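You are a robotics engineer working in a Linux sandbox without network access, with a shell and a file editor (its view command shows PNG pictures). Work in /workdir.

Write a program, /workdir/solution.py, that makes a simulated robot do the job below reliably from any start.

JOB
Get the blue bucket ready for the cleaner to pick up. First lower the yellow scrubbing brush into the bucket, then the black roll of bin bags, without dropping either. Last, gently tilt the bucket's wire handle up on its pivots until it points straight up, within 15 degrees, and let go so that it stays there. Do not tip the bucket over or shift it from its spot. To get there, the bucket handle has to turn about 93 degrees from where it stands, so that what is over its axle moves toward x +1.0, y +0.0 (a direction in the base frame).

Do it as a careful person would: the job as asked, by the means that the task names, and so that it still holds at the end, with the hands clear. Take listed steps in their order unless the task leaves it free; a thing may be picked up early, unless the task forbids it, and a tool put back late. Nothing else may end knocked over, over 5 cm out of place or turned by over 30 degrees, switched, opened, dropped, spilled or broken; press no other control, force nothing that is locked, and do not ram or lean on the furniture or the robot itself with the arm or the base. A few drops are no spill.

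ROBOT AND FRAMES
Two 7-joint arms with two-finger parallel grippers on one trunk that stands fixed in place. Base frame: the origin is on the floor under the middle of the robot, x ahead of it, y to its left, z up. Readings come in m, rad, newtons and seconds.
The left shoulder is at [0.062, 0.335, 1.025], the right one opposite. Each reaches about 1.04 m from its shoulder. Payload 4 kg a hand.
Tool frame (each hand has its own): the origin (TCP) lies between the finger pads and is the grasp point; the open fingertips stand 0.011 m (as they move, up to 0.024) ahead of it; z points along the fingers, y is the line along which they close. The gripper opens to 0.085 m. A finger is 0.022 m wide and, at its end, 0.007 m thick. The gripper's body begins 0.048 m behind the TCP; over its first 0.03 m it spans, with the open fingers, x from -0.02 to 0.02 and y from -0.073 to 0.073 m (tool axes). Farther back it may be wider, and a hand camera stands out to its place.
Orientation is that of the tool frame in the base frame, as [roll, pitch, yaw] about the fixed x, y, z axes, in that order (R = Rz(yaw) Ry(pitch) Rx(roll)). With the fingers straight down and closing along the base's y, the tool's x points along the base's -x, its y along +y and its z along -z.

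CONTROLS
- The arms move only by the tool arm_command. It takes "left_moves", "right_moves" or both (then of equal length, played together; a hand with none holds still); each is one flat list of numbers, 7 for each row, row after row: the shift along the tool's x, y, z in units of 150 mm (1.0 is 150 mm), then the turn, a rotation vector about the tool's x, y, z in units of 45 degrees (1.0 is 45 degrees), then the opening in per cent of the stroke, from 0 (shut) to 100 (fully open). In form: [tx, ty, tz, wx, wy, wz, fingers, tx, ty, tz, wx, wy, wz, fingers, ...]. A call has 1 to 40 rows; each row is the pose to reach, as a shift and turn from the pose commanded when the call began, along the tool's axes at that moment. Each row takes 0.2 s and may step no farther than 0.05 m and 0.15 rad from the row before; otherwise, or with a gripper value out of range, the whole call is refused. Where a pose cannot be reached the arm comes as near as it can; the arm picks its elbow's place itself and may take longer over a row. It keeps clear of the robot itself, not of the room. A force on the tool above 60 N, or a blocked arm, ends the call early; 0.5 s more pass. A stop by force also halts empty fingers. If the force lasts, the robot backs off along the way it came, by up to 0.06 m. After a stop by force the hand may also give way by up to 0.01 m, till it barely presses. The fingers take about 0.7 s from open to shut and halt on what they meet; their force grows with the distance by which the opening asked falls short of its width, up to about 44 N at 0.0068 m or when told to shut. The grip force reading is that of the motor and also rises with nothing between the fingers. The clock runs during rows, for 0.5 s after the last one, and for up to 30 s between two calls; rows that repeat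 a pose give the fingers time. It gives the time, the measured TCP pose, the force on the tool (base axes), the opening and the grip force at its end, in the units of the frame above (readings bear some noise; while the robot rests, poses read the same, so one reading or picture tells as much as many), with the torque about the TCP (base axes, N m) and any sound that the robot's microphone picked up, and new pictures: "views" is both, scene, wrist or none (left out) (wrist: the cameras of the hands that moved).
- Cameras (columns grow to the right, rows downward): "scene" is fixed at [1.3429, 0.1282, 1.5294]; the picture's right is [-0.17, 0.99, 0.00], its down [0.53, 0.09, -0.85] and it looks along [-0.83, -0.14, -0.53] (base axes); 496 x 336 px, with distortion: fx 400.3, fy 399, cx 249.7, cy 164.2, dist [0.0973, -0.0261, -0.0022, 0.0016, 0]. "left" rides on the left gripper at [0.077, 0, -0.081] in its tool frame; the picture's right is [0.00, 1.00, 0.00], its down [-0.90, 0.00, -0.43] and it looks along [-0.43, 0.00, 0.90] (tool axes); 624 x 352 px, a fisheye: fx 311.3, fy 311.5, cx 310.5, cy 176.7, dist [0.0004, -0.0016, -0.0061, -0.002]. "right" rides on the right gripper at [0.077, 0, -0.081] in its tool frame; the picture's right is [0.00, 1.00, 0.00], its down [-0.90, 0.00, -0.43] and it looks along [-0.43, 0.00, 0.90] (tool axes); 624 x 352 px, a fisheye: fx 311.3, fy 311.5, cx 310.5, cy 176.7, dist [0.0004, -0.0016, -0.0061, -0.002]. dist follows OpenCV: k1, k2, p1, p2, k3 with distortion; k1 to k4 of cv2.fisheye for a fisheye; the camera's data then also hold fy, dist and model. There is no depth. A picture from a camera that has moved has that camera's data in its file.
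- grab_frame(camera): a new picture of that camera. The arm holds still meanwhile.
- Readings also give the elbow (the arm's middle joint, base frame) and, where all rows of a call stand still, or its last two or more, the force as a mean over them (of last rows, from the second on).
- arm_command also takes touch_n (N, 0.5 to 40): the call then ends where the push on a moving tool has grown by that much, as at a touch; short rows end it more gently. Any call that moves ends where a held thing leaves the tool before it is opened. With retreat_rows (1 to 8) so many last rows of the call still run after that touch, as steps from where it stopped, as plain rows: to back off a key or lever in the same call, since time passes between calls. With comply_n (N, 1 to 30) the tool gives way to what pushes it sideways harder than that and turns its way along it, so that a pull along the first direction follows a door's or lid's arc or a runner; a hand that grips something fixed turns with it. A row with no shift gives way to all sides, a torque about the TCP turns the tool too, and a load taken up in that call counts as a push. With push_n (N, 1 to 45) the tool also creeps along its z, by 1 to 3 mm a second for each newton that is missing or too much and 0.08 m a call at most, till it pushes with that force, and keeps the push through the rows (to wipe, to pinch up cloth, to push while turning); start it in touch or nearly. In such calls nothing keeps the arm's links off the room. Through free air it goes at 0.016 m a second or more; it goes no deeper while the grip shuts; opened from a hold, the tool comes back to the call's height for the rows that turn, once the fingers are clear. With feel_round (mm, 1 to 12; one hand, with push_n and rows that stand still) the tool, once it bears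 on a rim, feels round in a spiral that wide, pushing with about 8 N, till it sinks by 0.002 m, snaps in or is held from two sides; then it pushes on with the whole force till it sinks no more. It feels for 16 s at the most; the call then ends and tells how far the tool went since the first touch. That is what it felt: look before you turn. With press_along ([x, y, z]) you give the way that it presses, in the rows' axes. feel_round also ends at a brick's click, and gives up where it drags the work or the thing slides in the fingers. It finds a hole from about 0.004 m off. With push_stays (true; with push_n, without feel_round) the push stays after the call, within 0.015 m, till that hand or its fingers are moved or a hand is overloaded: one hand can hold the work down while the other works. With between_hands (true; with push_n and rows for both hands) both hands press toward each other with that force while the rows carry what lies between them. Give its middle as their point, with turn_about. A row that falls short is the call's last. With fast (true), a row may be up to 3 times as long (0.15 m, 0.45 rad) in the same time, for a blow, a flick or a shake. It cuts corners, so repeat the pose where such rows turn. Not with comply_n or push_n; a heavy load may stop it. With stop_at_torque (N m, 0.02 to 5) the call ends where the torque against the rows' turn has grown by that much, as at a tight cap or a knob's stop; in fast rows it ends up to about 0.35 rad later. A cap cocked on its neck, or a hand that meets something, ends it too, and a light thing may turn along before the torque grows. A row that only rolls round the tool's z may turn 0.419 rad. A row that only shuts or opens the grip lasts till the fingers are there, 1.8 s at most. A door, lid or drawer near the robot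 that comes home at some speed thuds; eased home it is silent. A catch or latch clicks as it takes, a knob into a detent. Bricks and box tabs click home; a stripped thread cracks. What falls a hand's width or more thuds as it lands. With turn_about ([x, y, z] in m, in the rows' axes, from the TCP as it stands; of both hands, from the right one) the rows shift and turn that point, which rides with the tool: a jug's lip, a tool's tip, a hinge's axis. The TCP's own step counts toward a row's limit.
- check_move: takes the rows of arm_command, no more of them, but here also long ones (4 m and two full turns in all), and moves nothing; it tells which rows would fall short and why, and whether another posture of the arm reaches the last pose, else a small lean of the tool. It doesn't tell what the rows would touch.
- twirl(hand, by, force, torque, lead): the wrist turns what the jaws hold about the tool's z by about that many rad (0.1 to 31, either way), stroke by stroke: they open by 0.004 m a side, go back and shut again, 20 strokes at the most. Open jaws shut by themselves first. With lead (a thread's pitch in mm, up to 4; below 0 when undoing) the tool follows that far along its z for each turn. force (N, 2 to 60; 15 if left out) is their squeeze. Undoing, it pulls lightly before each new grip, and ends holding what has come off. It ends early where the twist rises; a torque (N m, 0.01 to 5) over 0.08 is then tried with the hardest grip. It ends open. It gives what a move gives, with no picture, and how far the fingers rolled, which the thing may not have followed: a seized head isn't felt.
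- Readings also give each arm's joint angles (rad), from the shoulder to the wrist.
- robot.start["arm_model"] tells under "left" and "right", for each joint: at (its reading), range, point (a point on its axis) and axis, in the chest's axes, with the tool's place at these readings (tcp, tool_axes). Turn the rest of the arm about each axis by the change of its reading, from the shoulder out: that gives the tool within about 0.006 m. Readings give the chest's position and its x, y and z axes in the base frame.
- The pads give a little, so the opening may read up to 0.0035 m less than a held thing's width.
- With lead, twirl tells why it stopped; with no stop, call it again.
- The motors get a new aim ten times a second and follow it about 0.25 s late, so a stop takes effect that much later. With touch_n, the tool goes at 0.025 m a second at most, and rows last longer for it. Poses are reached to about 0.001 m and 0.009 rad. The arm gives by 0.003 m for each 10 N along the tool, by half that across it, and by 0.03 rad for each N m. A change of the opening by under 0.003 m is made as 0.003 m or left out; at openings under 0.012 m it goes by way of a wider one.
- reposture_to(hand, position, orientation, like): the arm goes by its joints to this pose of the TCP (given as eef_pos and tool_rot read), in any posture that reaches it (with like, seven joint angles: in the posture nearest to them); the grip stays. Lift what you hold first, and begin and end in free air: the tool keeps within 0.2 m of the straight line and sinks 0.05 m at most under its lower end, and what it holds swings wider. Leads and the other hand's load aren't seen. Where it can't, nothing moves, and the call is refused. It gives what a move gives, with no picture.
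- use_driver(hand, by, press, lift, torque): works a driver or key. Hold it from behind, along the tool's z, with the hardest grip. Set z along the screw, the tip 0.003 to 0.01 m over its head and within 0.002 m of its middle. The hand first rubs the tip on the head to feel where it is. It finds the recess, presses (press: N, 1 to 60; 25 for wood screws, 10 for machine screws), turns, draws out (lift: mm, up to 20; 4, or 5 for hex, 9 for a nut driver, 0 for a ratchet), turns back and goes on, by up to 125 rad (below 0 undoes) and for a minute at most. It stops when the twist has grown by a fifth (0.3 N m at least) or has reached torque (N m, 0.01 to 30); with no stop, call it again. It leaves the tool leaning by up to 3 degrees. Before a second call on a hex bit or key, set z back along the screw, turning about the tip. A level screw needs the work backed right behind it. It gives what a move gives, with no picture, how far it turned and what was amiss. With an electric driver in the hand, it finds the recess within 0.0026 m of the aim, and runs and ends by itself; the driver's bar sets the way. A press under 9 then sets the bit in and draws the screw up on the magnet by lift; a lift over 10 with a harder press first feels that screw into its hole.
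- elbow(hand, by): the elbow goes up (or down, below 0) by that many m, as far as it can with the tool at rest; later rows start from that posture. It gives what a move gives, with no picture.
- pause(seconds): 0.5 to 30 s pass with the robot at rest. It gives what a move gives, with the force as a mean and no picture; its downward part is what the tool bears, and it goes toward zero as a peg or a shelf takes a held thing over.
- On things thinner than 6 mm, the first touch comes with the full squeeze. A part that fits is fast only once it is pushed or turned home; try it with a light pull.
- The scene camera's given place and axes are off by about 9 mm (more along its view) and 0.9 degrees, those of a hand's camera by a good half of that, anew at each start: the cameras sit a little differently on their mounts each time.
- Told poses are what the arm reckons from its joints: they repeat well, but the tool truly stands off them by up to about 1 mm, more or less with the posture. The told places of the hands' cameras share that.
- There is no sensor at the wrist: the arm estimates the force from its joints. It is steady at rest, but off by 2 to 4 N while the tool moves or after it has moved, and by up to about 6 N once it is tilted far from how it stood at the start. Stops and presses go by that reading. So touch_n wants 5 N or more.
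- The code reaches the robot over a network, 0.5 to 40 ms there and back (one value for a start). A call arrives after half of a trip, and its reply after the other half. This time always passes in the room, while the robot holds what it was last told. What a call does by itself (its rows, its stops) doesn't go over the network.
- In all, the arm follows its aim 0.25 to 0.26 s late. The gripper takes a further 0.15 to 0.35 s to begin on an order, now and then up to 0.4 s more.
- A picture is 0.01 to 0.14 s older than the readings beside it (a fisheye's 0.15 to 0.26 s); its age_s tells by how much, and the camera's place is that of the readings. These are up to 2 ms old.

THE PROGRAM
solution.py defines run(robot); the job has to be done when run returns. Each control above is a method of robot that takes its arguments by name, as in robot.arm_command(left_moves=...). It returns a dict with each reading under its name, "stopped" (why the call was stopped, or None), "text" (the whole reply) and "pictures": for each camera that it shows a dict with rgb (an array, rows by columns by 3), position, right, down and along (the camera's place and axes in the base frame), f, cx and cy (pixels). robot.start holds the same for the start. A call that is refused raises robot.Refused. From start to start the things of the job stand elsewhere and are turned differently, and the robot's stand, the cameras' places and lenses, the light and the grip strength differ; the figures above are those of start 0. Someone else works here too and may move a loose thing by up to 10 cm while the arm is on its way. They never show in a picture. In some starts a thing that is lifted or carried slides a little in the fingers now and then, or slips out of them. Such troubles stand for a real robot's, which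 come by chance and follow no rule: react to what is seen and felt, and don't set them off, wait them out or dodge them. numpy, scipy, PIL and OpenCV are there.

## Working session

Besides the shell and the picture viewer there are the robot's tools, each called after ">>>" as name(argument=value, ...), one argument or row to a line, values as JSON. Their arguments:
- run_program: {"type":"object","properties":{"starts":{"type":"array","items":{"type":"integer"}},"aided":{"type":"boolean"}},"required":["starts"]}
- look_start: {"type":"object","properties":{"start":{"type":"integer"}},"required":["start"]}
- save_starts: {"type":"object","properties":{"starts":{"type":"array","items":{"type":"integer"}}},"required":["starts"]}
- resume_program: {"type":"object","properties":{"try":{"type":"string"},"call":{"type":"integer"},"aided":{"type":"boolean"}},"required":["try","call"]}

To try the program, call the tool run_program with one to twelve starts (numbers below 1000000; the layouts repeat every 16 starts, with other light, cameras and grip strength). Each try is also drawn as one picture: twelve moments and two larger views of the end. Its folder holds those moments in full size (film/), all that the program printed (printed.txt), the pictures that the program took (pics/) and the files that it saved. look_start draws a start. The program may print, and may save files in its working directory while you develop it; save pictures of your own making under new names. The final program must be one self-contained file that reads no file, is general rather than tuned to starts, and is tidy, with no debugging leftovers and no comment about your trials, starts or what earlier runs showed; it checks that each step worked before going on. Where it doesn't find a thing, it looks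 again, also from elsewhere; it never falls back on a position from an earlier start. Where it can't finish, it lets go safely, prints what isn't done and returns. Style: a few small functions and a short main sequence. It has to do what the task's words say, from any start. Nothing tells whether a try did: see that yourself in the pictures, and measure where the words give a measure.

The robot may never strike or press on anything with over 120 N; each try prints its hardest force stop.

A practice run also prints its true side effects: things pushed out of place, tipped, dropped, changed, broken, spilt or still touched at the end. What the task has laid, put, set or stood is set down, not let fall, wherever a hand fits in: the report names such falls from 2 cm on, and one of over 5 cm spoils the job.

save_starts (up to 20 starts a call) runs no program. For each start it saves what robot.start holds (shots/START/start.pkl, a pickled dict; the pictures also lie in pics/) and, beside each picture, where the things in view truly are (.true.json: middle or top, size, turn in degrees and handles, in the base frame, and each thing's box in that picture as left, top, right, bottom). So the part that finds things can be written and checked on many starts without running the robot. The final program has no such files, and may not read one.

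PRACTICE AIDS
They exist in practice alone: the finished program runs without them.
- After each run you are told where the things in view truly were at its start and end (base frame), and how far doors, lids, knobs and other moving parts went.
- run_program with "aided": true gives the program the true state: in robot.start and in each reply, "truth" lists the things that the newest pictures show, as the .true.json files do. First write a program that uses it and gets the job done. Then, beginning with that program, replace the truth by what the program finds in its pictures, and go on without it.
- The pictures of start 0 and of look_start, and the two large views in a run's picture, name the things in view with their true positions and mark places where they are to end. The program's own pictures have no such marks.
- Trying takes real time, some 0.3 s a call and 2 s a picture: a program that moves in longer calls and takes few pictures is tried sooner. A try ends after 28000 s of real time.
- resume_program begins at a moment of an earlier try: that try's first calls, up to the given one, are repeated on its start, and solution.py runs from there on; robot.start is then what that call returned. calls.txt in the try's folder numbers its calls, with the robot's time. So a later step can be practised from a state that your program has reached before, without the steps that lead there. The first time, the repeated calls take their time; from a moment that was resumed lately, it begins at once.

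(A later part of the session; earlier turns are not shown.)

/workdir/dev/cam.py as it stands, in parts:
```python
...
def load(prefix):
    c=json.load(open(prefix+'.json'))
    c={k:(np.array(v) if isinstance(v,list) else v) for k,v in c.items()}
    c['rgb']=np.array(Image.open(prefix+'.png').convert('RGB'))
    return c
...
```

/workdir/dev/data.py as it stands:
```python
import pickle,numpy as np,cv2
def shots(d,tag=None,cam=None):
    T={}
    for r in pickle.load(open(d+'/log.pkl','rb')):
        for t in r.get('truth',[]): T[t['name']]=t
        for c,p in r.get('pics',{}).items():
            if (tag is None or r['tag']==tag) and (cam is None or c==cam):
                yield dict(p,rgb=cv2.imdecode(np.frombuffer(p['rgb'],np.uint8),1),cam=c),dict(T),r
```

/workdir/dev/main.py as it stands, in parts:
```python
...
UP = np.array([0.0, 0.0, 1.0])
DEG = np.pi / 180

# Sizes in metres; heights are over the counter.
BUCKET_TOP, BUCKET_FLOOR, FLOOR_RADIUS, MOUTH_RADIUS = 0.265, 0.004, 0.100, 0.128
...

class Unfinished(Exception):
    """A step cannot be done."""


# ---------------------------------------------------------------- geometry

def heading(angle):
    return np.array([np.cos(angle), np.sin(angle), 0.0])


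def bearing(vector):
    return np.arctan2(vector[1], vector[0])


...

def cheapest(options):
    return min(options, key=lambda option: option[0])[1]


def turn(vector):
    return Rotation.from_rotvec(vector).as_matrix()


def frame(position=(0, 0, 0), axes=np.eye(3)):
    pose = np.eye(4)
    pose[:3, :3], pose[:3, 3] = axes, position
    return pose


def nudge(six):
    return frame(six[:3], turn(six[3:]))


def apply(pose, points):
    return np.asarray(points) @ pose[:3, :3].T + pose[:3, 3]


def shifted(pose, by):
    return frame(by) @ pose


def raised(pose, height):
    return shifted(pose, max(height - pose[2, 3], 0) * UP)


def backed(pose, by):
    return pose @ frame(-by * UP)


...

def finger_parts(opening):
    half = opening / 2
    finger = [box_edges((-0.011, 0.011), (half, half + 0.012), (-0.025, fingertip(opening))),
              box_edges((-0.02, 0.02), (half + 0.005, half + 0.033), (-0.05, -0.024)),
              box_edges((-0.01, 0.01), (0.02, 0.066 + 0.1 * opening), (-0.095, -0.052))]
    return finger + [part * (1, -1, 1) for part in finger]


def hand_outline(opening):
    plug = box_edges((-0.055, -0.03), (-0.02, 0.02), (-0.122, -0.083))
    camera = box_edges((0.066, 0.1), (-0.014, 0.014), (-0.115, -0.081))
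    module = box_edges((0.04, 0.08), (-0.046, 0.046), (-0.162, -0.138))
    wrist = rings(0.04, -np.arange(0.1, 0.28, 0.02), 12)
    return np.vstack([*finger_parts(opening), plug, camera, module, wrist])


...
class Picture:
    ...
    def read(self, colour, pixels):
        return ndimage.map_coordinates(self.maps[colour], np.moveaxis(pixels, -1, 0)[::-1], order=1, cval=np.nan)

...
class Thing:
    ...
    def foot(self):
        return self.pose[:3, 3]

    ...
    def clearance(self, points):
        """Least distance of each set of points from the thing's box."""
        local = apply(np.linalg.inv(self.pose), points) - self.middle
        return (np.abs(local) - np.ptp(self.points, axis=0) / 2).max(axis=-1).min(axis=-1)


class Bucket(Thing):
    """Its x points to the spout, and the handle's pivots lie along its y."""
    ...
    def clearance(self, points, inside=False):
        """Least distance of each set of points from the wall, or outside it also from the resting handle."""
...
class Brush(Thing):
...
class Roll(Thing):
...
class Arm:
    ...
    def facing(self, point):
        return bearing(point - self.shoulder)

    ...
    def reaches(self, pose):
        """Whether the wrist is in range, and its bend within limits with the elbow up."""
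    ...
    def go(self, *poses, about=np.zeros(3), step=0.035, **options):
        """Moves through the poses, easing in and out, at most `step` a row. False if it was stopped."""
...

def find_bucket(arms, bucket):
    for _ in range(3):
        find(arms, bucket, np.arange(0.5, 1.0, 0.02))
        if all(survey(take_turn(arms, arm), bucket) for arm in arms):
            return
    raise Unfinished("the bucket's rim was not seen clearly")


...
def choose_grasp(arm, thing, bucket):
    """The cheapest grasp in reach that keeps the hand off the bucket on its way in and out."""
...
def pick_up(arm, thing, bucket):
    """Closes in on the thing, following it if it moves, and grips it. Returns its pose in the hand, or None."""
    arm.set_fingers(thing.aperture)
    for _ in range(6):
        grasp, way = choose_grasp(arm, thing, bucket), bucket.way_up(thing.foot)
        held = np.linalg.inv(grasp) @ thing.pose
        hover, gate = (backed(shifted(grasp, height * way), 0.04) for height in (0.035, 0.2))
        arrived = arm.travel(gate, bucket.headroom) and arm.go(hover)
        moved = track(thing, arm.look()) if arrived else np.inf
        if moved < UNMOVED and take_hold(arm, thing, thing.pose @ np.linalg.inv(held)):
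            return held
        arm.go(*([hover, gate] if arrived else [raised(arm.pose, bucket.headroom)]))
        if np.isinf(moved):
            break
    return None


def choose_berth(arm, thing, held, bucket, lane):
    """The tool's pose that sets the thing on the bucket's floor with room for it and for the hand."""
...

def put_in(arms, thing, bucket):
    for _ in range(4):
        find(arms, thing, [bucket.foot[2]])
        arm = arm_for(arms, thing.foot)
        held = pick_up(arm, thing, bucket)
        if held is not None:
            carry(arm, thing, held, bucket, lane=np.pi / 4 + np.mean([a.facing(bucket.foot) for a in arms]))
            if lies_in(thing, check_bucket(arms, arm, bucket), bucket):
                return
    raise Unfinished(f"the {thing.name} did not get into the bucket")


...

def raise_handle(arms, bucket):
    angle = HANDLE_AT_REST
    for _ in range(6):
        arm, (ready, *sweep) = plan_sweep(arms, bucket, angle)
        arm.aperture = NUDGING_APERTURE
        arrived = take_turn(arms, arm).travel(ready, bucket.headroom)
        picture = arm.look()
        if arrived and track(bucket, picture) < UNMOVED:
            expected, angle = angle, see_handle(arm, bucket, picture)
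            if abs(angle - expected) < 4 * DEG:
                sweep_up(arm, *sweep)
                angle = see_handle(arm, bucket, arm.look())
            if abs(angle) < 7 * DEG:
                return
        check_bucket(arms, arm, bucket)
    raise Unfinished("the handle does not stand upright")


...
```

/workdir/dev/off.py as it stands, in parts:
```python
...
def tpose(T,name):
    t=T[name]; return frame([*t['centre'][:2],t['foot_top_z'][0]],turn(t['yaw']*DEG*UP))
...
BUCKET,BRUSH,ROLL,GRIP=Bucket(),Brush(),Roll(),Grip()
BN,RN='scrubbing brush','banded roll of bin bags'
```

```bash
cd /workdir/dev; python3 - <<'E'
s=open('main.py').read()
def rep(a,b,n=1):
    global s
    assert s.count(a)==n,(a,s.count(a)); s=s.replace(a,b)
a=s.index('# Sizes in metres'); b=s.index('class Unfinished')
s=s[:a]+'''# The things, in metres; heights are over the counter.
BUCKET_TOP, BUCKET_FLOOR, FLOOR_RADIUS, MOUTH_RADIUS = 0.265, 0.004, 0.100, 0.128
PIVOT_HEIGHT, HANDLE_RADIUS, GRIP_RADIUS, GRIP_LENGTH = 0.245, 0.146, 0.0095, 0.082
ROLL_RADIUS, ROLL_LENGTH, BAND_WIDTH = 0.0256, 0.190, 0.082
HANDLE_AT_REST = 93 * DEG

# The robot.
UPPER_ARM, FOREARM, WRIST_TO_TCP, STROKE = 0.421, 0.314, 0.310, 0.085
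CAMERA_AT, CAMERA_ALONG = np.array([0.077, 0, -0.081]), np.array([-0.43, 0, 0.9])
CAMERA_MOUNT_DOUBT = np.array([0.004, 0.004, 0.004, 0.007, 0.007, 0.007])
RESTING_JOINTS = [-0.55, 0.25, 0.0, 1.2, 0.0, 1.4, 0.0]

LIFT = BUCKET_TOP + 0.05  # carries a thing over the rim
UNMOVED = 0.008           # a thing seen this near its last place has not moved
NUDGING_APERTURE = 0.06   # the opening while one finger pushes the handle


'''+s[b:]
rep('''        arm.go(*([hover, gate] if arrived else [raised(arm.pose, bucket.headroom)]))
''','''        arm.go(shifted(arm.pose, 0.17 * way))
''')
rep('''def cheapest(options):
    return min(options, key=lambda option: option[0])[1]


''','')
rep('''# ---------------------------------------------------------------- geometry
''','''def cheapest(options):
    """The best of (cost, choice) pairs."""
    return min(options, key=lambda option: option[0])[1]


# ---------------------------------------------------------------- geometry
''')
rep('''def nudge(six):
''','''def nudge(six):
    """A pose from a shift and a rotation vector."""
''')
rep('''def raised(pose, height):
''','''def raised(pose, height):
    """The pose at that height, unless it is higher already."""
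''')
rep('''def backed(pose, by):
''','''def backed(pose, by):
    """The pose drawn back along its own z."""
''')
rep('''def finger_parts(opening):
''','''def finger_parts(opening):
    """Boxes around both fingers and their links, in the tool frame."""
''')
rep('''def find_bucket(arms, bucket):
''','''def find_bucket(arms, bucket):
    """Finds the bucket, and with it the counter's height, and surveys it with both hands."""
''')
rep('''def put_in(arms, thing, bucket):
''','''def put_in(arms, thing, bucket):
    """Finds the thing and lowers it into the bucket, over again until it is seen in there."""
''')
rep('''def raise_handle(arms, bucket):
''','''def raise_handle(arms, bucket):
    """Sweeps the handle up, over again until it is seen standing upright with the fingers off it."""
''')
open('main.py','w').write(s)
E
sed -n '/^class Arm/,$p' main.py
```

```text
class Arm:
    def __init__(self, robot, side):
        self.robot, self.side, self.reply = robot, side, robot.start
        self.outward = 1 if side == "left" else -1
        self.shoulder = np.add(robot.start["chest position"], robot.start["arm_model"][side]["point"][1])
        self.cruising_height = self.shoulder[2] + 0.15
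        self.aperture, self.mount, self.parked = STROKE, np.zeros(6), False

    @property
    def pose(self):
        axes = Rotation.from_euler("xyz", self.reply[self.side + "_tool_rot"]).as_matrix()
        return frame(self.reply[self.side + "_eef_pos"], axes)

    @property
    def opening(self):
        return self.reply[self.side + "_opening"]

    def facing(self, point):
        return bearing(point - self.shoulder)

    def holds(self, thing):
        return self.aperture == 0 and abs(self.opening - thing.width) < 0.006

    def reaches(self, pose):
        """Whether the wrist is in range, and its bend within limits with the elbow up."""
        wrist = apply(pose, -WRIST_TO_TCP * UP) - self.shoulder
        span = np.linalg.norm(wrist)
        if not 0.28 < span < UPPER_ARM + FOREARM - 0.015:
            return False
        dip = np.arccos((span ** 2 + FOREARM ** 2 - UPPER_ARM ** 2) / (2 * span * FOREARM))
        slope = np.arcsin(wrist[2] / span) - dip
        forearm = np.cos(slope) * heading(bearing(wrist)) + np.sin(slope) * UP
        return forearm @ pose[:3, 2] > np.cos(1.9)

    def leaned(self, pose, about):
        """The pose, swung about a point of the tool just as far as reach demands."""
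        pivot = apply(pose, about)
        axis = heading(self.facing(pivot) - np.pi / 2)
        for angle in sorted(np.arange(-30, 60), key=abs):
            swung = frame(pivot, turn(angle * DEG * axis)) @ shifted(pose, -pivot)
            if self.reaches(swung):
                return swung
        return pose

    def swing_twist(self, pose):
        """Splits an attitude so that blending never turns the wrist through its stop."""
        normal = np.cross(-UP, pose[:3, 2])
        swing = normal / np.sinc(np.arccos(np.clip(-pose[2, 2], -1, 1)) / np.pi)
        ahead = self.facing(pose[:3, 3])
        return np.append(swing, ahead + wrap(bearing(turn(-swing) @ pose[:3, 0]) - ahead))

    def route(self, poses, about):
        """Reachable poses that carry a point of the tool straight from each pose to the next."""
        route = []
        for a, b in zip(poses, poses[1:]):
            start, end = (np.append(apply(p, about), self.swing_twist(p)) for p in (a, b))
            count = 1 + int(np.linalg.norm((end - start) * [1, 1, 1, 0.2, 0.2, 0.2, 0.2]) / 0.02)
            for state in np.linspace(start, end, count + 1)[1:]:
                axes = turn(state[3:6]) @ tool_axes(state[6])
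                route.append(self.leaned(frame(state[:3] - axes @ about, axes), about))
        return route

    def go(self, *poses, about=np.zeros(3), step=0.035, **options):
        """Moves through the poses, easing in and out, at most `step` a row. False if it was stopped."""
        route = [self.pose] + self.route([self.pose, *poses], about)
        turns = [Rotation.from_matrix(a[:3, :3].T @ b[:3, :3]).as_rotvec() for a, b in zip(route, route[1:])]
        shifts = np.diff([pose[:3, 3] for pose in route], axis=0)
        cost = np.hypot(np.linalg.norm(shifts, axis=1) / step, np.linalg.norm(turns, axis=1) / min(0.12, 5 * step))
        marks = np.append(0, np.cumsum(cost + 1e-6))
        count = int(marks[-1]) + 3
        paces = np.minimum(np.minimum(np.arange(count), np.arange(count)[::-1]) + 1, 3)
        rows = []
        for place in np.interp(np.cumsum(paces) / paces.sum() * marks[-1], marks, np.arange(len(marks))):
            i = min(int(place), len(turns) - 1)
            part = place - i
            rows.append(frame(route[i][:3, 3] + part * shifts[i], route[i][:3, :3] @ turn(part * turns[i])))
        self.parked = False
        return all(self.play(rows[i:i + 40], **options) for i in range(0, len(rows), 40))

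    def play(self, poses, **options):
        back, moves = np.linalg.inv(self.pose), []
        for pose in poses:
            change = back @ pose
            moves += [*change[:3, 3] / 0.15, *Rotation.from_matrix(change[:3, :3]).as_rotvec() / (np.pi / 4),
                      100 * self.aperture / STROKE]
        self.reply = self.robot.arm_command(**{self.side + "_moves": [float(m) for m in moves]}, **options)
        return not self.reply["stopped"] and np.linalg.norm(self.pose[:3, 3] - poses[-1][:3, 3]) < 0.01

    def set_fingers(self, aperture):
        self.aperture = min(aperture, STROKE)
        self.play([self.pose] * 5)

    def travel(self, pose, height):
        """Goes to a pose by way of that height."""
        return self.go(raised(self.pose, height), raised(pose, height), pose)

    def park(self):
        """Takes the hand out of the way, and brings the elbow back to the top."""
        yaw = -RESTING_JOINTS[0] * self.outward
        rest = raised(frame(self.shoulder + 0.505 * heading(yaw), tool_axes(yaw, 0.3)), self.cruising_height)
        try:
            if not self.parked and self.travel(rest, self.cruising_height):
                self.parked = True
                self.reply = self.robot.reposture_to(
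                    hand=self.side, position=rest[:3, 3].tolist(), like=RESTING_JOINTS,
                    orientation=Rotation.from_matrix(rest[:3, :3]).as_euler("xyz").tolist())
        except self.robot.Refused as refusal:
            print(f"The {self.side} arm stays as it is: {refusal}")

    def look(self):
        self.reply = self.robot.pause(seconds=0.5)
        return Picture(self.robot.grab_frame(camera=self.side)["pictures"][self.side], self)

    def look_at(self, point, distance, axes=tool_axes(0, 0.45)):
        """A picture with the point in its middle, from straight above unless the tool's axes are given."""
        about = CAMERA_AT + distance * CAMERA_ALONG
        pose = self.leaned(frame(point - axes @ about, axes), about)
        self.travel(pose, min(pose[2, 3], self.cruising_height))
        return self.look()


def take_turn(arms, arm):
    """Moves the other arm out of the way."""
    for other in arms:
        if other is not arm:
            other.park()
    return arm


def arm_for(arms, point):
    return take_turn(arms, min(arms, key=lambda arm: np.linalg.norm(point - arm.shoulder)))


# ---------------------------------------------------------------- finding

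def likely_spots(robot, thing, levels):
    """Where the thing was last, where the fixed camera shows it, and then the whole counter from its far end on."""
    scene = Picture(robot.grab_frame(camera="scene")["pictures"]["scene"])
    quality, hint = thing.locate(scene, levels)
    spots = [pose[:3, 3] for pose in (thing.pose, hint if quality > 0.25 else None) if pose is not None]
    along = np.copysign(1, scene.place[1, 3]) * np.array([-0.5, -0.3, -0.1, 0.1, 0.3, 0.5])
    return spots + [np.array([x, y, np.median(levels)]) for y in along for x in (0.6, 0.76)]


def find(arms, thing, levels):
    """Looks at one spot after another, and at whatever turns up there, until the thing is where it was expected."""
    spots = likely_spots(arms[0].robot, thing, levels)
    for count, spot in enumerate(spots):
        arm = arm_for(arms, spot)
        aim = spot + (-0.02, thing.view_aside * arm.outward, BUCKET_TOP)
        quality, pose = thing.locate(arm.look_at(aim, 0.3), levels)
        if quality > 0.58 and np.linalg.norm((pose[:3, 3] - spot)[:2]) < 0.07:
            thing.pose = pose
            return
        if quality > 0.48 and count < 16:
            spots.insert(count + 1, pose[:3, 3] + 0.03 * heading(2.4 * count))
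    raise Unfinished(f"the {thing.name} was not found")


def fit_rim(bucket, pictures, mount_doubt=np.zeros(6)):
    """Fits the bucket's place, height and the direction of its spout. Returns whether the pictures agree."""
    doubt = np.array([0.03, 0.03, 0.03 if mount_doubt.any() else 0, 0, 0, 0.1])
    pose = refine(bucket, bucket.pose, pictures, doubt, mount_doubt)
    pose = max((pose @ nudge([0, 0, 0, 0, 0, a]) for a in np.arange(0, 360, 10) * DEG),
               key=lambda turned: match(bucket, turned, pictures, within=1))
    bucket.pose = refine(bucket, pose, pictures, doubt, mount_doubt, widest=8)
    bucket.turns = [bearing(bucket.pose[:3, 0])]
    return match(bucket, bucket.pose, pictures) > 0.8


def look_around(arm, bucket):
    views = [(0.36, -1.3, 0.45), (0.32, 0, 0.9), (0.28, 0, 0.45), (0.31, 1.3, 0.45)]
    ahead = arm.facing(bucket.rim)
    return [arm.look_at(bucket.rim, distance,
                        turn(lean * heading(ahead - np.pi / 2)) @ tool_axes(ahead + twist * arm.outward))
            for distance, twist, lean in views]


def survey(arm, bucket):
    """Views the rim from several sides, which gives the bucket's pose and the hand camera's true mount."""
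    arm.mount[:] = 0
    return fit_rim(bucket, look_around(arm, bucket), CAMERA_MOUNT_DOUBT)


def find_bucket(arms, bucket):
    """Finds the bucket, and with it the counter's height, and surveys it with both hands."""
    for _ in range(3):
        find(arms, bucket, np.arange(0.5, 1.0, 0.02))
        if all(survey(take_turn(arms, arm), bucket) for arm in arms):
            return
    raise Unfinished("the bucket's rim was not seen clearly")


def check_bucket(arms, arm, bucket):
    """A picture into the bucket, which is found anew if it is no longer where it was."""
    for _ in range(3):
        picture = take_turn(arms, arm).look_at(bucket.rim, 0.28)
        if fit_rim(bucket, [picture]):
            return picture
        find_bucket(arms, bucket)
    raise Unfinished("the bucket does not stay in sight")


def track(thing, picture):
    """Updates the pose of a standing thing. Returns how far it has moved; infinity if it is lost from sight."""
    levels = [thing.foot[2]]
    quality, pose = thing.fit(picture, [thing.pose], levels)
    if quality < 0.75:
        quality, pose = thing.fit(picture, [thing.pose, *thing.guesses(picture, levels)], levels)
    if quality < 0.55:
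        return np.inf
    before, thing.pose = thing.pose, pose
    return np.linalg.norm(apply(pose, thing.points) - apply(before, thing.points), axis=1).max()


# ---------------------------------------------------------------- brush and roll

def choose_grasp(arm, thing, bucket):
    """The cheapest grasp in reach that keeps the hand off the bucket on its way in and out."""
    outline, rise = hand_outline(thing.aperture), np.outer(np.arange(0, 0.2, 0.04), bucket.way_up(thing.foot))
    options = []
    for cost, pose in thing.grasps(arm):
        gap = bucket.clearance(apply(pose, outline) + rise[:, None]).min()
        if gap > 0.003 and arm.reaches(shifted(pose, 0.02 * UP)):
            options.append((cost - 30 * min(gap, 0.03), pose))
    if not options:
        raise Unfinished(f"the hand cannot get at the {thing.name}")
    return cheapest(options)


def take_hold(arm, thing, grasp):
    """Sinks the open fingers around the thing and shuts them; backs out again if it is not there."""
    if arm.go(backed(grasp, 0.04), grasp, step=0.01, touch_n=8) and track(thing, arm.look()) < UNMOVED:
        arm.set_fingers(0)
        if arm.holds(thing):
            return True
        arm.set_fingers(thing.aperture)
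    arm.go(backed(arm.pose, 0.04), step=0.015)
    return False


def pick_up(arm, thing, bucket):
    """Closes in on the thing, following it if it moves, and grips it. Returns its pose in the hand, or None."""
    arm.set_fingers(thing.aperture)
    for _ in range(6):
        grasp, way = choose_grasp(arm, thing, bucket), bucket.way_up(thing.foot)
        held = np.linalg.inv(grasp) @ thing.pose
        hover, gate = (backed(shifted(grasp, height * way), 0.04) for height in (0.035, 0.2))
        arrived = arm.travel(gate, bucket.headroom) and arm.go(hover)
        moved = track(thing, arm.look()) if arrived else np.inf
        if moved < UNMOVED and take_hold(arm, thing, thing.pose @ np.linalg.inv(held)):
            return held
        arm.go(shifted(arm.pose, 0.17 * way))
        if np.isinf(moved):
            break
    return None


def choose_berth(arm, thing, held, bucket, lane):
    """The tool's pose that sets the thing on the bucket's floor with room for it and for the hand."""
    offset, yaw = thing.berth(lane)
    outline = np.vstack([hand_outline(thing.width + 0.018), apply(held, thing.points)])
    spots, grasp, options = disc(0.07, 0.004), np.linalg.inv(held), []
    for twist in np.arange(-60, 61, 15) * DEG:
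        level = frame(bucket.foot + BUCKET_FLOOR * UP, turn((yaw + twist - bearing(grasp[:3, 0])) * UP)) @ grasp
        points = apply(level, outline) + spots[:, None]
        gaps = [bucket.clearance(points, inside=True)] + [t.clearance(points - bucket.foot) for t in bucket.contents]
        for spot, gap in zip(spots, np.min(gaps, axis=0)):
            pose = shifted(level, spot)
            cost = 0.15 * np.linalg.norm(spot - offset) + 0.004 * abs(twist) - min(gap, 0.012)
            options.append((cost + 0.02 * (not arm.reaches(pose)), pose))
    return cheapest(options)


def set_down(arm, thing, goal, about):
    """Lowers the held thing until it stands on something, and lets go, unless that happens far above the goal."""
    for _ in range(2):
        if arm.holds(thing) and arm.pose[2, 3] > goal[2, 3] + 0.005:
            arm.go(shifted(goal, -0.008 * UP), about=about, step=0.003, touch_n=6)
    if arm.holds(thing) and arm.pose[2, 3] < goal[2, 3] + 0.03:
        arm.set_fingers(thing.width + 0.018)


def lower_in(arm, thing, held, bucket, lane):
    """Takes the lifted thing over the bucket, following that if it moves, and sets it down inside."""
    about = held[:3, 3]
    for _ in range(4):
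        goal = choose_berth(arm, thing, held, bucket, lane)
        above = shifted(goal, LIFT * UP + 0.7 * (bucket.foot - apply(goal, about)) * (1, 1, 0))
        moved = track(bucket, arm.look()) if arm.go(above, about=about, step=0.025) else np.inf
        if moved < UNMOVED:
            if arm.go(shifted(goal, 0.11 * UP), shifted(goal, 0.04 * UP), about=about, step=0.025):
                set_down(arm, thing, goal, about)
            thing.pose = arm.pose @ held
            arm.go(shifted(arm.pose, 0.07 * UP), above, about=about, step=0.025)
        if np.isinf(moved) or not arm.holds(thing):
            return


def carry(arm, thing, held, bucket, lane):
    """Carries the gripped thing into the bucket, or else back to its place. Ends with the hand open and high."""
    pick, place, about, way = arm.pose, thing.pose, held[:3, 3], bucket.way_up(thing.foot)
    try:
        if arm.go(shifted(pick, LIFT * way), about=about, step=0.025):
            lower_in(arm, thing, held, bucket, lane)
    finally:
        if arm.holds(thing):
            arm.go(shifted(pick, LIFT * way), shifted(pick, 0.04 * UP), about=about, step=0.025)
            set_down(arm, thing, pick, about)
            thing.pose = place
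        elif arm.aperture == 0:
            print(f"The {thing.name} slipped out of the fingers.")
        arm.set_fingers(thing.aperture)
        arm.go(shifted(arm.pose, max(bucket.headroom - arm.pose[2, 3], 0) * way))
        arm.aperture = STROKE


def lies_in(thing, picture, bucket):
    """Whether a picture shows more of the bucket's inside covered than before. Notes where in it the thing is."""
    blue = picture.read("blue", picture.project(bucket.rim + disc(0.115, 0.003)))
    covered = np.mean(blue < 0.3 * np.nanmedian(blue))
    if covered < bucket.covered + 0.015:
        return False
    quality, pose = thing.locate(picture, [bucket.foot[2] + BUCKET_FLOOR])
    thing.pose = shifted(pose if quality > 0.8 else thing.pose, -bucket.foot)
    bucket.covered = covered
    bucket.contents.append(thing)
    return True


def put_in(arms, thing, bucket):
    """Finds the thing and lowers it into the bucket, over again until it is seen in there."""
    for _ in range(4):
        find(arms, thing, [bucket.foot[2]])
        arm = arm_for(arms, thing.foot)
        held = pick_up(arm, thing, bucket)
        if held is not None:
            carry(arm, thing, held, bucket, lane=np.pi / 4 + np.mean([a.facing(bucket.foot) for a in arms]))
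            if lies_in(thing, check_bucket(arms, arm, bucket), bucket):
                return
    raise Unfinished(f"the {thing.name} did not get into the bucket")


# ---------------------------------------------------------------- handle

def handle_angle(pictures, bucket):
    """How far the handle leans from upright toward the side opposite the spout; None if its grip is not seen."""
    grip = Grip()

    def pose(angle):
        return bucket.pose @ nudge([0, 0, PIVOT_HEIGHT, 0, -angle, 0])

    quality, angle = max((match(grip, pose(angle), [picture], within=3), angle)
                         for picture in pictures for angle in np.arange(-100, 101) * DEG)
    return angle if quality > 0.4 else None


def see_handle(arm, bucket, picture):
    """The handle's angle; if the picture does not show it, the hand looks from all around and comes back."""
    angle, here = handle_angle([picture], bucket), arm.pose
    if angle is None:
        angle = handle_angle(look_around(arm, bucket), bucket)
        if angle is None or not arm.travel(here, bucket.headroom):
            raise Unfinished("the handle's grip was not found")
    return angle


def nudging_pose(bucket, side, angle, pitch, skew, flip, offset, depth):
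    """The fingers, coming from that side, reach `depth` past the grip at that angle, `offset` off their middle."""
    out = -side * bucket.pose[:3, 0]
    grip = bucket.foot + PIVOT_HEIGHT * UP + HANDLE_RADIUS * (np.sin(angle) * out + np.cos(angle) * UP)
    inward, across = -np.cos(pitch) * out - np.sin(pitch) * UP, -np.sin(pitch) * out + np.cos(pitch) * UP
    axes = np.transpose([np.cross(flip * across, inward), flip * across, inward]) @ turn([0, skew, 0])
    return backed(frame(grip + offset * across + depth * inward, axes), fingertip(NUDGING_APERTURE))


def sweep_poses(bucket, angle, flip, first_skew, last_skew, last_pitch):
    """Poses that bring one finger behind the grip, sweep it up to the vertical and draw back."""
    side = -1 if angle < -30 * DEG else 1
    start = side * angle

    def pose(at, gap=0.0, back=0.0):
        pitch = np.interp(at, [0, HANDLE_AT_REST], [last_pitch, 35 * DEG])
        skew = np.interp(at, [0, HANDLE_AT_REST], [last_skew, first_skew])
        offset = np.sign(start) * (NUDGING_APERTURE / 2 - GRIP_RADIUS - gap)
        depth = np.interp(at, [50 * DEG, 70 * DEG], [0.018, 0.008]) - back
        return nudging_pose(bucket, side, at, pitch, skew, flip, offset, depth)

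    return [pose(start, 0.006, 0.08), pose(start, 0.006), *map(pose, np.linspace(start, 0, 16)),
            pose(0, 0.012), pose(0, 0.012, 0.05)]


def plan_sweep(arms, bucket, angle):
    """The arm and the poses of the squarest sweep that is in reach."""
    options, front = [], bucket.foot - 0.3 * np.sign(angle) * bucket.pose[:3, 0]
    for flip, first_skew, last_skew, last_pitch in itertools.product(
            (1, -1), np.arange(-40, 41, 5) * DEG, np.arange(-50, 51, 10) * DEG, np.array([65, 55, 45]) * DEG):
        poses = sweep_poses(bucket, angle, flip, first_skew, last_skew, last_pitch)
        for arm in arms:
            if all(map(arm.reaches, poses[:-1])):
                twist = max(abs(arm.swing_twist(p)[3] - arm.facing(p[:3, 3])) for p in (poses[0], poses[-1]))
                cost = 3 * abs(first_skew) + 0.5 * abs(last_skew) - last_pitch + 0.5 * twist
                options.append((cost + 5 * np.linalg.norm(front - arm.shoulder), (arm, poses)))
    if not options:
        raise Unfinished("the handle is out of reach")
    return cheapest(options)


def sweep_up(arm, behind, *poses):
    """Pushes the grip along its arc, stops at any resistance, and draws the fingers back."""
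    *arc, free, back = poses
    if arm.go(behind, step=0.01, touch_n=8) and arm.go(*arc, step=0.005, touch_n=8):
        arm.go(free, back, step=0.01)
    arm.go(backed(arm.pose, 0.05), step=0.01)
    arm.robot.pause(seconds=2)


def raise_handle(arms, bucket):
    """Sweeps the handle up, over again until it is seen standing upright with the fingers off it."""
    angle = HANDLE_AT_REST
    for _ in range(6):
        arm, (ready, *sweep) = plan_sweep(arms, bucket, angle)
        arm.aperture = NUDGING_APERTURE
        arrived = take_turn(arms, arm).travel(ready, bucket.headroom)
        picture = arm.look()
        if arrived and track(bucket, picture) < UNMOVED:
            expected, angle = angle, see_handle(arm, bucket, picture)
            if abs(angle - expected) < 4 * DEG:
                sweep_up(arm, *sweep)
                angle = see_handle(arm, bucket, arm.look())
            if abs(angle) < 7 * DEG:
                return
        check_bucket(arms, arm, bucket)
    raise Unfinished("the handle does not stand upright")


# ---------------------------------------------------------------- the job

def run(robot):
    arms, bucket = [Arm(robot, "left"), Arm(robot, "right")], Bucket()
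    steps = [("find the bucket", lambda: find_bucket(arms, bucket)),
             ("put the brush in", lambda: put_in(arms, Brush(), bucket)),
             ("put the roll in", lambda: put_in(arms, Roll(), bucket)),
             ("stand the handle up", lambda: raise_handle(arms, bucket))]
    try:
        for arm in arms:
            arm.park()
        while steps:
            steps[0][1]()
            steps.pop(0)
        print("Done: brush and roll are in the bucket, and its handle stands upright.")
    except (Unfinished, robot.Refused) as trouble:
        print(f"Not done: {', '.join(name for name, _ in steps)} ({trouble}).")
    for arm in arms:
        arm.park()
```

```bash
cd /workdir/dev; cat > t11.py <<'E'
from off import *
st=pickle.load(open('/workdir/shots/0/start.pkl','rb'))
class R: start=st
arms=[Arm(R,'left'),Arm(R,'right')]
LAY=[((0.72,0),(0.633,0.334,141)),((0.67,-0.05),(0.603,0.409,-3)),((0.623,-0.015),(0.638,0.387,-128)),((0.72,0.05),(0.731,0.413,-168)),((0.672,0.026),(0.786,0.458,-90)),((0.681,0.035),(0.627,0.343,12)),((0.67,0.05),(0.615,0.291,-162)),((0.67,-0.05),(0.683,0.221,94)),((0.67,0),(0.623,0.442,69)),((0.759,-0.037),(0.751,0.401,52)),((0.72,0),(0.759,0.483,73)),((0.7,0.03),(0.737,0.45,51)),((0.627,-0.149),(0.617,0.28,-27)),((0.74,-0.083),(0.735,0.211,-53)),((0.695,0.081),(0.625,0.355,147)),((0.77,0),(0.741,0.452,-28))]
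def one(k):
    (bx,by),(x,y,w)=LAY[k]; out=[]
    for a in range(0,360,45):
        b=Bucket(); b.pose=frame([bx,by,0.72]); t=Brush(); t.pose=frame(np.array([x,y,0.72])+0.1*heading(a*DEG),turn(w*DEG*UP))
        own=b.clearance(apply(t.pose,t.points))
        arm=min(arms,key=lambda a:np.linalg.norm(t.foot-a.shoulder))
        try: g=choose_grasp(arm,t,b)
        except Unfinished: out.append(f'NONE(own {own*1000:.0f})'); continue
        held=np.linalg.inv(g)@t.pose; lane=np.pi/4+np.mean([a.facing(b.foot) for a in arms])
        goal=choose_berth(arm,t,held,b,lane)
        gap=b.clearance(apply(goal,np.vstack([hand_outline(t.width+0.018),apply(held,t.points)])),inside=True)
        t.pose=shifted(goal@held,-b.foot); b.contents=[t]
        r=Roll(); r.pose=frame([0.7,-0.4,0.72]); g2=choose_grasp(arms[1],r,b); h2=np.linalg.inv(g2)@r.pose
        goal2=choose_berth(arms[1],r,h2,b,lane); pts=apply(goal2,np.vstack([hand_outline(r.width+0.018),apply(h2,r.points)]))
        gap2=min(b.clearance(pts,inside=True),t.clearance(pts-b.foot))
        out.append(f"{gap*1000:.0f}{'' if arm.reaches(goal) else 'R'}/{gap2*1000:.0f}{'' if arms[1].reaches(goal2) else 'R'}")
    return out
if __name__=='__main__':
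    from multiprocessing import Pool
    with Pool(2) as p:
        for k,o in enumerate(p.map(one,range(16))): print(k,*o)
E
time python3 t11.py
```

```text
0 14/16 14/16 14/16 14/16 14/16 14/16 14/16 14/16
1 14/18 14/18 14/18 14/18 14/18 14/18 14/18 14/18
2 15/19 15/19 15/19 15/19 15/19 15/19 15/19 15/19
3 15/18 15/18 15/18 15/18 15/18 15/18 15/18 15/18
4 4/18 12/18 16/18 16/18 16/18 16/18 16/18 16/18
5 14/19 14/19 14/19 14/19 14/19 14/19 12/19 15/19
6 15/18 15/18 15/18 15/18 15/18 15/18 NONE(own 23) 4/-12
7 14/9 14/9 14/9 14/9 14/9 4/-8 NONE(own -15) 17/18
8 16/16 16/16 16/16 16/16 16/16 16/16 16/16 16/16
9 16/19 16/19 16/19 16/19 16/19 16/19 16/19 16/19
10 13/16 16/16 16/16 16/16 16/16 16/16 16/16 16/16
11 15/19 15/19 15/19 15/19 15/19 15/19 15/19 15/19
12 16/16 16/16 16/16 16/16 16/16 16/16 16/16 16/16
13 14/16 14/16 14/16 14/16 14/16 14/16 16/16 15/16
14 16/16 16/16 16/16 16/16 16/16 16/16 12/16 16/16
15 15/16 15/16 15/16 15/16 15/16 15/16 15/16 15/16
real	1m10.634s
user	2m2.431s
sys	0m15.500s
```

```bash
cd /workdir/dev; cat > t12.py <<'E'
from off import *
import re
for d in sorted(glob.glob('/workdir/runs/0*')):
    try: L=pickle.load(open(d+'/log.pkl','rb'))
    except Exception: continue
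    first={}; last={}; bk=None
    for r in L:
        for t in r.get('truth',[]):
            if t['name']=='bucket handle': bk=np.array(t['pivot'])
            if abs(t['foot_top_z'][0]-0.72)<0.002 and t['name'] in (BN,RN,'bucket') and t['tilt']<1:
                first.setdefault(t['name'],t); last[t['name']]=t
    for n in first:
        a,b=np.array(first[n]['centre'][:2]),np.array(last[n]['centre'][:2])
        if np.linalg.norm(a-b)>0.02:
            B=Bucket(); B.pose=frame([*bk[:2],0.72]); own=B.clearance(apply(tpose(last,n),BRUSH.points))
            print(d[14:],n[:9],a,b,f'by {np.linalg.norm(a-b):.3f} dir {bearing(b-a)/DEG:.0f} yaw {first[n]["yaw"]}->{last[n]["yaw"]} dist {np.linalg.norm(a-bk[:2]):.3f}->{np.linalg.norm(b-bk[:2]):.3f} own {own:.3f}')
E
python3 t12.py
```

```text
Traceback (most recent call last):
  File "/workdir/dev/t12.py", line 10, in <module>
    if abs(t['foot_top_z'][0]-0.72)<0.002 and t['name'] in (BN,RN,'bucket') and t['tilt']<1:
           ~^^^^^^^^^^^^^^
KeyError: 'foot_top_z'
```

```bash
cd /workdir/dev; sed -i "s/if abs(t\['foot_top_z'\]\[0\]-0.72)<0.002 and t\['name'\] in (BN,RN,'bucket')/if t['name'] in (BN,RN,'bucket') and abs(t['foot_top_z'][0]-0.72)<0.002/" t12.py; python3 t12.py
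```

```text
004_start0 scrubbing [0.633 0.334] [0.673 0.388] by 0.067 dir 53 yaw 141.0->136.0 dist 0.346->0.392 own 0.214
005_start5 scrubbing [0.627 0.343] [0.65  0.297] by 0.051 dir -63 yaw 12.0->13.0 dist 0.313->0.264 own 0.135
006_start10 scrubbing [0.759 0.483] [0.74  0.561] by 0.080 dir 104 yaw 73.0->70.0 dist 0.485->0.561 own 0.375
006_start11 scrubbing [0.737 0.45 ] [0.776 0.507] by 0.069 dir 56 yaw 51.0->49.0 dist 0.422->0.483 own 0.301
006_start13 scrubbing [0.735 0.211] [0.703 0.154] by 0.065 dir -119 yaw -53.0->-55.0 dist 0.294->0.240 own 0.062
010_start1 scrubbing [0.603 0.409] [0.59  0.347] by 0.063 dir -102 yaw -3.0->4.0 dist 0.464->0.405 own 0.265
010_start15 scrubbing [0.741 0.452] [0.81  0.414] by 0.079 dir -29 yaw -28.0->-28.0 dist 0.453->0.416 own 0.268
011_start36 scrubbing [0.786 0.458] [0.691 0.443] by 0.096 dir -171 yaw -90.0->-94.0 dist 0.447->0.417 own 0.230
011_start38 scrubbing [0.615 0.291] [0.635 0.238] by 0.057 dir -69 yaw -162.0->-161.0 dist 0.247->0.191 own 0.053
011_start41 scrubbing [0.751 0.401] [0.802 0.443] by 0.066 dir 39 yaw 52.0->51.0 dist 0.438->0.482 own 0.301
011_start47 scrubbing [0.741 0.452] [0.745 0.396] by 0.056 dir -86 yaw -28.0->-24.0 dist 0.453->0.397 own 0.245
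012_start60 scrubbing [0.617 0.281] [0.621 0.211] by 0.070 dir -87 yaw -27.0->-23.0 dist 0.430->0.360 own 0.211
```

```bash
cd /workdir/dev; cat > t13.py <<'E'
from t11 import *
def describe(g):
    z=g[:3,2]; return f'yaw {bearing(g[:3,0])/DEG:.0f} z {z}'
def case(k,a,d,verbose=False):
    (bx,by),(x,y,w)=LAY[k]
    b=Bucket(); b.pose=frame([bx,by,0.72]); t=Brush(); t.pose=frame(np.array([x,y,0.72])+d*heading(a*DEG),turn(w*DEG*UP))
    own=b.clearance(apply(t.pose,t.points)); head=f'L{k} a{a} d{d} own {own*1000:.0f} r {np.linalg.norm(t.foot-b.foot):.3f}'
    if own<0.005: return head+' impossible'
    arm=arms[0]
    try: g=choose_grasp(arm,t,b)
    except Unfinished: return head+' NONE'
    held=np.linalg.inv(g)@t.pose; lane=np.pi/4+np.mean([a.facing(b.foot) for a in arms])
    ggap=b.clearance(apply(g,hand_outline(t.aperture)))
    goal=choose_berth(arm,t,held,b,lane)
    gap=b.clearance(apply(goal,np.vstack([hand_outline(t.width+0.018),apply(held,t.points)])),inside=True)
    t.pose=shifted(goal@held,-b.foot); b.contents=[t]
    r=Roll(); r.pose=frame([0.7,-0.4,0.72]); g2=choose_grasp(arms[1],r,b); h2=np.linalg.inv(g2)@r.pose
    goal2=choose_berth(arms[1],r,h2,b,lane); pts=apply(goal2,np.vstack([hand_outline(r.width+0.018),apply(h2,r.points)]))
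    gap2=min(b.clearance(pts,inside=True),t.clearance(pts-b.foot))
    return head+f" {describe(g)} roll {np.arcsin(g[2,1])/DEG:.0f} ggap {ggap*1000:.0f} berth {t.foot[:2]} yaw {bearing(goal[:3,0])/DEG:.0f} gap {gap*1000:.0f}{'' if arm.reaches(goal) else 'R'}/{gap2*1000:.0f}{'' if arms[1].reaches(goal2) else 'R'}"
if __name__=='__main__':
    from multiprocessing import Pool
    C=[(6,a,d) for a in (240,270,285,315,335) for d in (0.06,0.08,0.1)]+[(7,a,d) for a in (0,200,225,250,270,300) for d in (0.04,0.07,0.1)]+[(13,a,0.1) for a in (240,270,300)]+[(14,a,0.1) for a in (250,285,310)]+[(4,0,0.1),(10,20,0.1)]
    with Pool(2) as p: print('\n'.join(p.starmap(case,C)))
E
time python3 t13.py
```

```text
L6 a240 d0.06 own 79 r 0.207 yaw 18 z [ 0.395 -0.231 -0.889] roll 19 ggap 42 berth [-0.014 -0.018] yaw -41 gap 12/19
L6 a240 d0.08 own 66 r 0.196 yaw 18 z [ 0.41  -0.311 -0.857] roll 24 ggap 39 berth [-0.01  -0.022] yaw -41 gap 4/19
L6 a240 d0.1 own 51 r 0.187 yaw 18 z [ 0.41  -0.311 -0.857] roll 24 ggap 29 berth [-0.01  -0.022] yaw -41 gap 4/19
L6 a270 d0.06 own 56 r 0.189 yaw 18 z [ 0.41  -0.311 -0.857] roll 24 ggap 28 berth [-0.01  -0.022] yaw -41 gap 4/19
L6 a270 d0.08 own 39 r 0.170 yaw 18 z [ 0.41  -0.311 -0.857] roll 24 ggap 9 berth [-0.01  -0.022] yaw -41 gap 4/19
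L6 a270 d0.1 own 23 r 0.151 NONE
L6 a285 d0.06 own 51 r 0.187 yaw 18 z [ 0.41  -0.311 -0.857] roll 24 ggap 25 berth [-0.01  -0.022] yaw -41 gap 4/19
L6 a285 d0.08 own 31 r 0.167 yaw 18 z [ 0.41  -0.311 -0.857] roll 24 ggap 5 berth [-0.01  -0.022] yaw -41 gap 4/19
L6 a285 d0.1 own 11 r 0.147 NONE
L6 a315 d0.06 own 56 r 0.199 yaw 18 z [ 0.41  -0.311 -0.857] roll 24 ggap 33 berth [-0.01  -0.022] yaw -41 gap 4/19
L6 a315 d0.08 own 39 r 0.184 yaw 18 z [ 0.41  -0.311 -0.857] roll 24 ggap 17 berth [-0.01  -0.022] yaw -41 gap 4/19
L6 a315 d0.1 own 24 r 0.171 yaw -162 z [-0.149 -0.493 -0.857] roll -24 ggap 19 berth [0.026 0.01 ] yaw -41 gap 4/-12
L6 a335 d0.06 own 71 r 0.216 yaw 18 z [ 0.395 -0.231 -0.889] roll 19 ggap 43 berth [-0.014 -0.018] yaw -41 gap 12/19
L6 a335 d0.08 own 60 r 0.208 yaw 18 z [ 0.41  -0.311 -0.857] roll 24 ggap 40 berth [-0.01  -0.022] yaw -41 gap 4/19
L6 a335 d0.1 own 52 r 0.202 yaw 18 z [ 0.41  -0.311 -0.857] roll 24 ggap 32 berth [-0.01  -0.022] yaw -41 gap 4/19
L7 a0 d0.04 own 89 r 0.276 yaw -86 z [ 0.28  -0.294 -0.914] roll -14 ggap 64 berth [ 0.006 -0.006] yaw -49 gap 14/9
L7 a0 d0.07 own 98 r 0.283 yaw -86 z [ 0.28  -0.294 -0.914] roll -14 ggap 70 berth [ 0.006 -0.006] yaw -49 gap 14/9
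L7 a0 d0.1 own 110 r 0.294 yaw -86 z [ 0.28  -0.294 -0.914] roll -14 ggap 76 berth [ 0.006 -0.006] yaw -49 gap 14/9
L7 a200 d0.04 own 73 r 0.258 yaw -86 z [ 0.28  -0.294 -0.914] roll -14 ggap 49 berth [ 0.006 -0.006] yaw -49 gap 14/9
L7 a200 d0.07 own 66 r 0.253 yaw -86 z [ 0.28  -0.294 -0.914] roll -14 ggap 47 berth [ 0.006 -0.006] yaw -49 gap 14/9
L7 a200 d0.1 own 63 r 0.250 yaw -86 z [ 0.28  -0.294 -0.914] roll -14 ggap 49 berth [ 0.006 -0.006] yaw -49 gap 14/9
L7 a225 d0.04 own 57 r 0.243 yaw -86 z [ 0.28  -0.294 -0.914] roll -14 ggap 34 berth [ 0.006 -0.006] yaw -49 gap 14/9
L7 a225 d0.07 own 38 r 0.224 yaw -86 z [ 0.28  -0.294 -0.914] roll -14 ggap 17 berth [ 0.006 -0.006] yaw -49 gap 14/9
L7 a225 d0.1 own 21 r 0.208 yaw -86 z [ 0.442 -0.263 -0.857] roll -24 ggap 19 berth [0.022 0.006] yaw -49 gap 4/-8
L7 a250 d0.04 own 48 r 0.233 yaw -86 z [ 0.28  -0.294 -0.914] roll -14 ggap 23 berth [ 0.006 -0.006] yaw -49 gap 14/9
L7 a250 d0.07 own 20 r 0.206 NONE
L7 a250 d0.1 own -7 r 0.178 impossible
L7 a270 d0.04 own 45 r 0.231 yaw -86 z [ 0.28  -0.294 -0.914] roll -14 ggap 20 berth [ 0.006 -0.006] yaw -49 gap 14/9
L7 a270 d0.07 own 15 r 0.201 NONE
L7 a270 d0.1 own -15 r 0.171 impossible
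L7 a300 d0.04 own 52 r 0.239 yaw -86 z [ 0.28  -0.294 -0.914] roll -14 ggap 26 berth [ 0.006 -0.006] yaw -49 gap 14/9
L7 a300 d0.07 own 29 r 0.216 yaw -86 z [-0.151 -0.33  -0.932] roll 9 ggap 11 berth [-0.014 -0.01 ] yaw -49 gap 17/18
L7 a300 d0.1 own 10 r 0.195 NONE
L13 a240 d0.1 own 34 r 0.215 yaw -53 z [ 0.264 -0.205 -0.942] roll -5 ggap 11 berth [-0.01 -0.01] yaw -51 gap 14/16
L13 a270 d0.1 own 26 r 0.194 yaw -53 z [ 0.053 -0.359 -0.932] roll 9 ggap 7 berth [-0.014 -0.01 ] yaw -51 gap 16/16
L13 a300 d0.1 own 52 r 0.212 yaw -53 z [ 0.053 -0.359 -0.932] roll 9 ggap 25 berth [-0.014 -0.01 ] yaw -51 gap 16/16
L14 a250 d0.1 own 24 r 0.208 yaw -33 z [ 0.173 -0.319 -0.932] roll 9 ggap 10 berth [-0.01  -0.014] yaw -39 gap 16/16
L14 a285 d0.1 own 12 r 0.183 yaw -33 z [ 0.016 -0.514 -0.857] roll 24 ggap 17 berth [-0.01  -0.022] yaw -39 gap 4/16
L14 a310 d0.1 own 38 r 0.197 yaw -33 z [ 0.069 -0.453 -0.889] roll 19 ggap 28 berth [-0.01  -0.018] yaw -39 gap 12/16
L4 a0 d0.1 own 303 r 0.482 yaw 90 z [ 0.423  0.294 -0.857] roll 24 ggap 183 berth [-0.014 -0.022] yaw -43 gap 4/18
L10 a20 d0.1 own 348 r 0.534 yaw 73 z [ 0.339  0.224 -0.914] roll 14 ggap 264 berth [-0.014 -0.018] yaw -45 gap 13/16
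real	0m18.524s
user	0m30.953s
sys	0m3.971s
```

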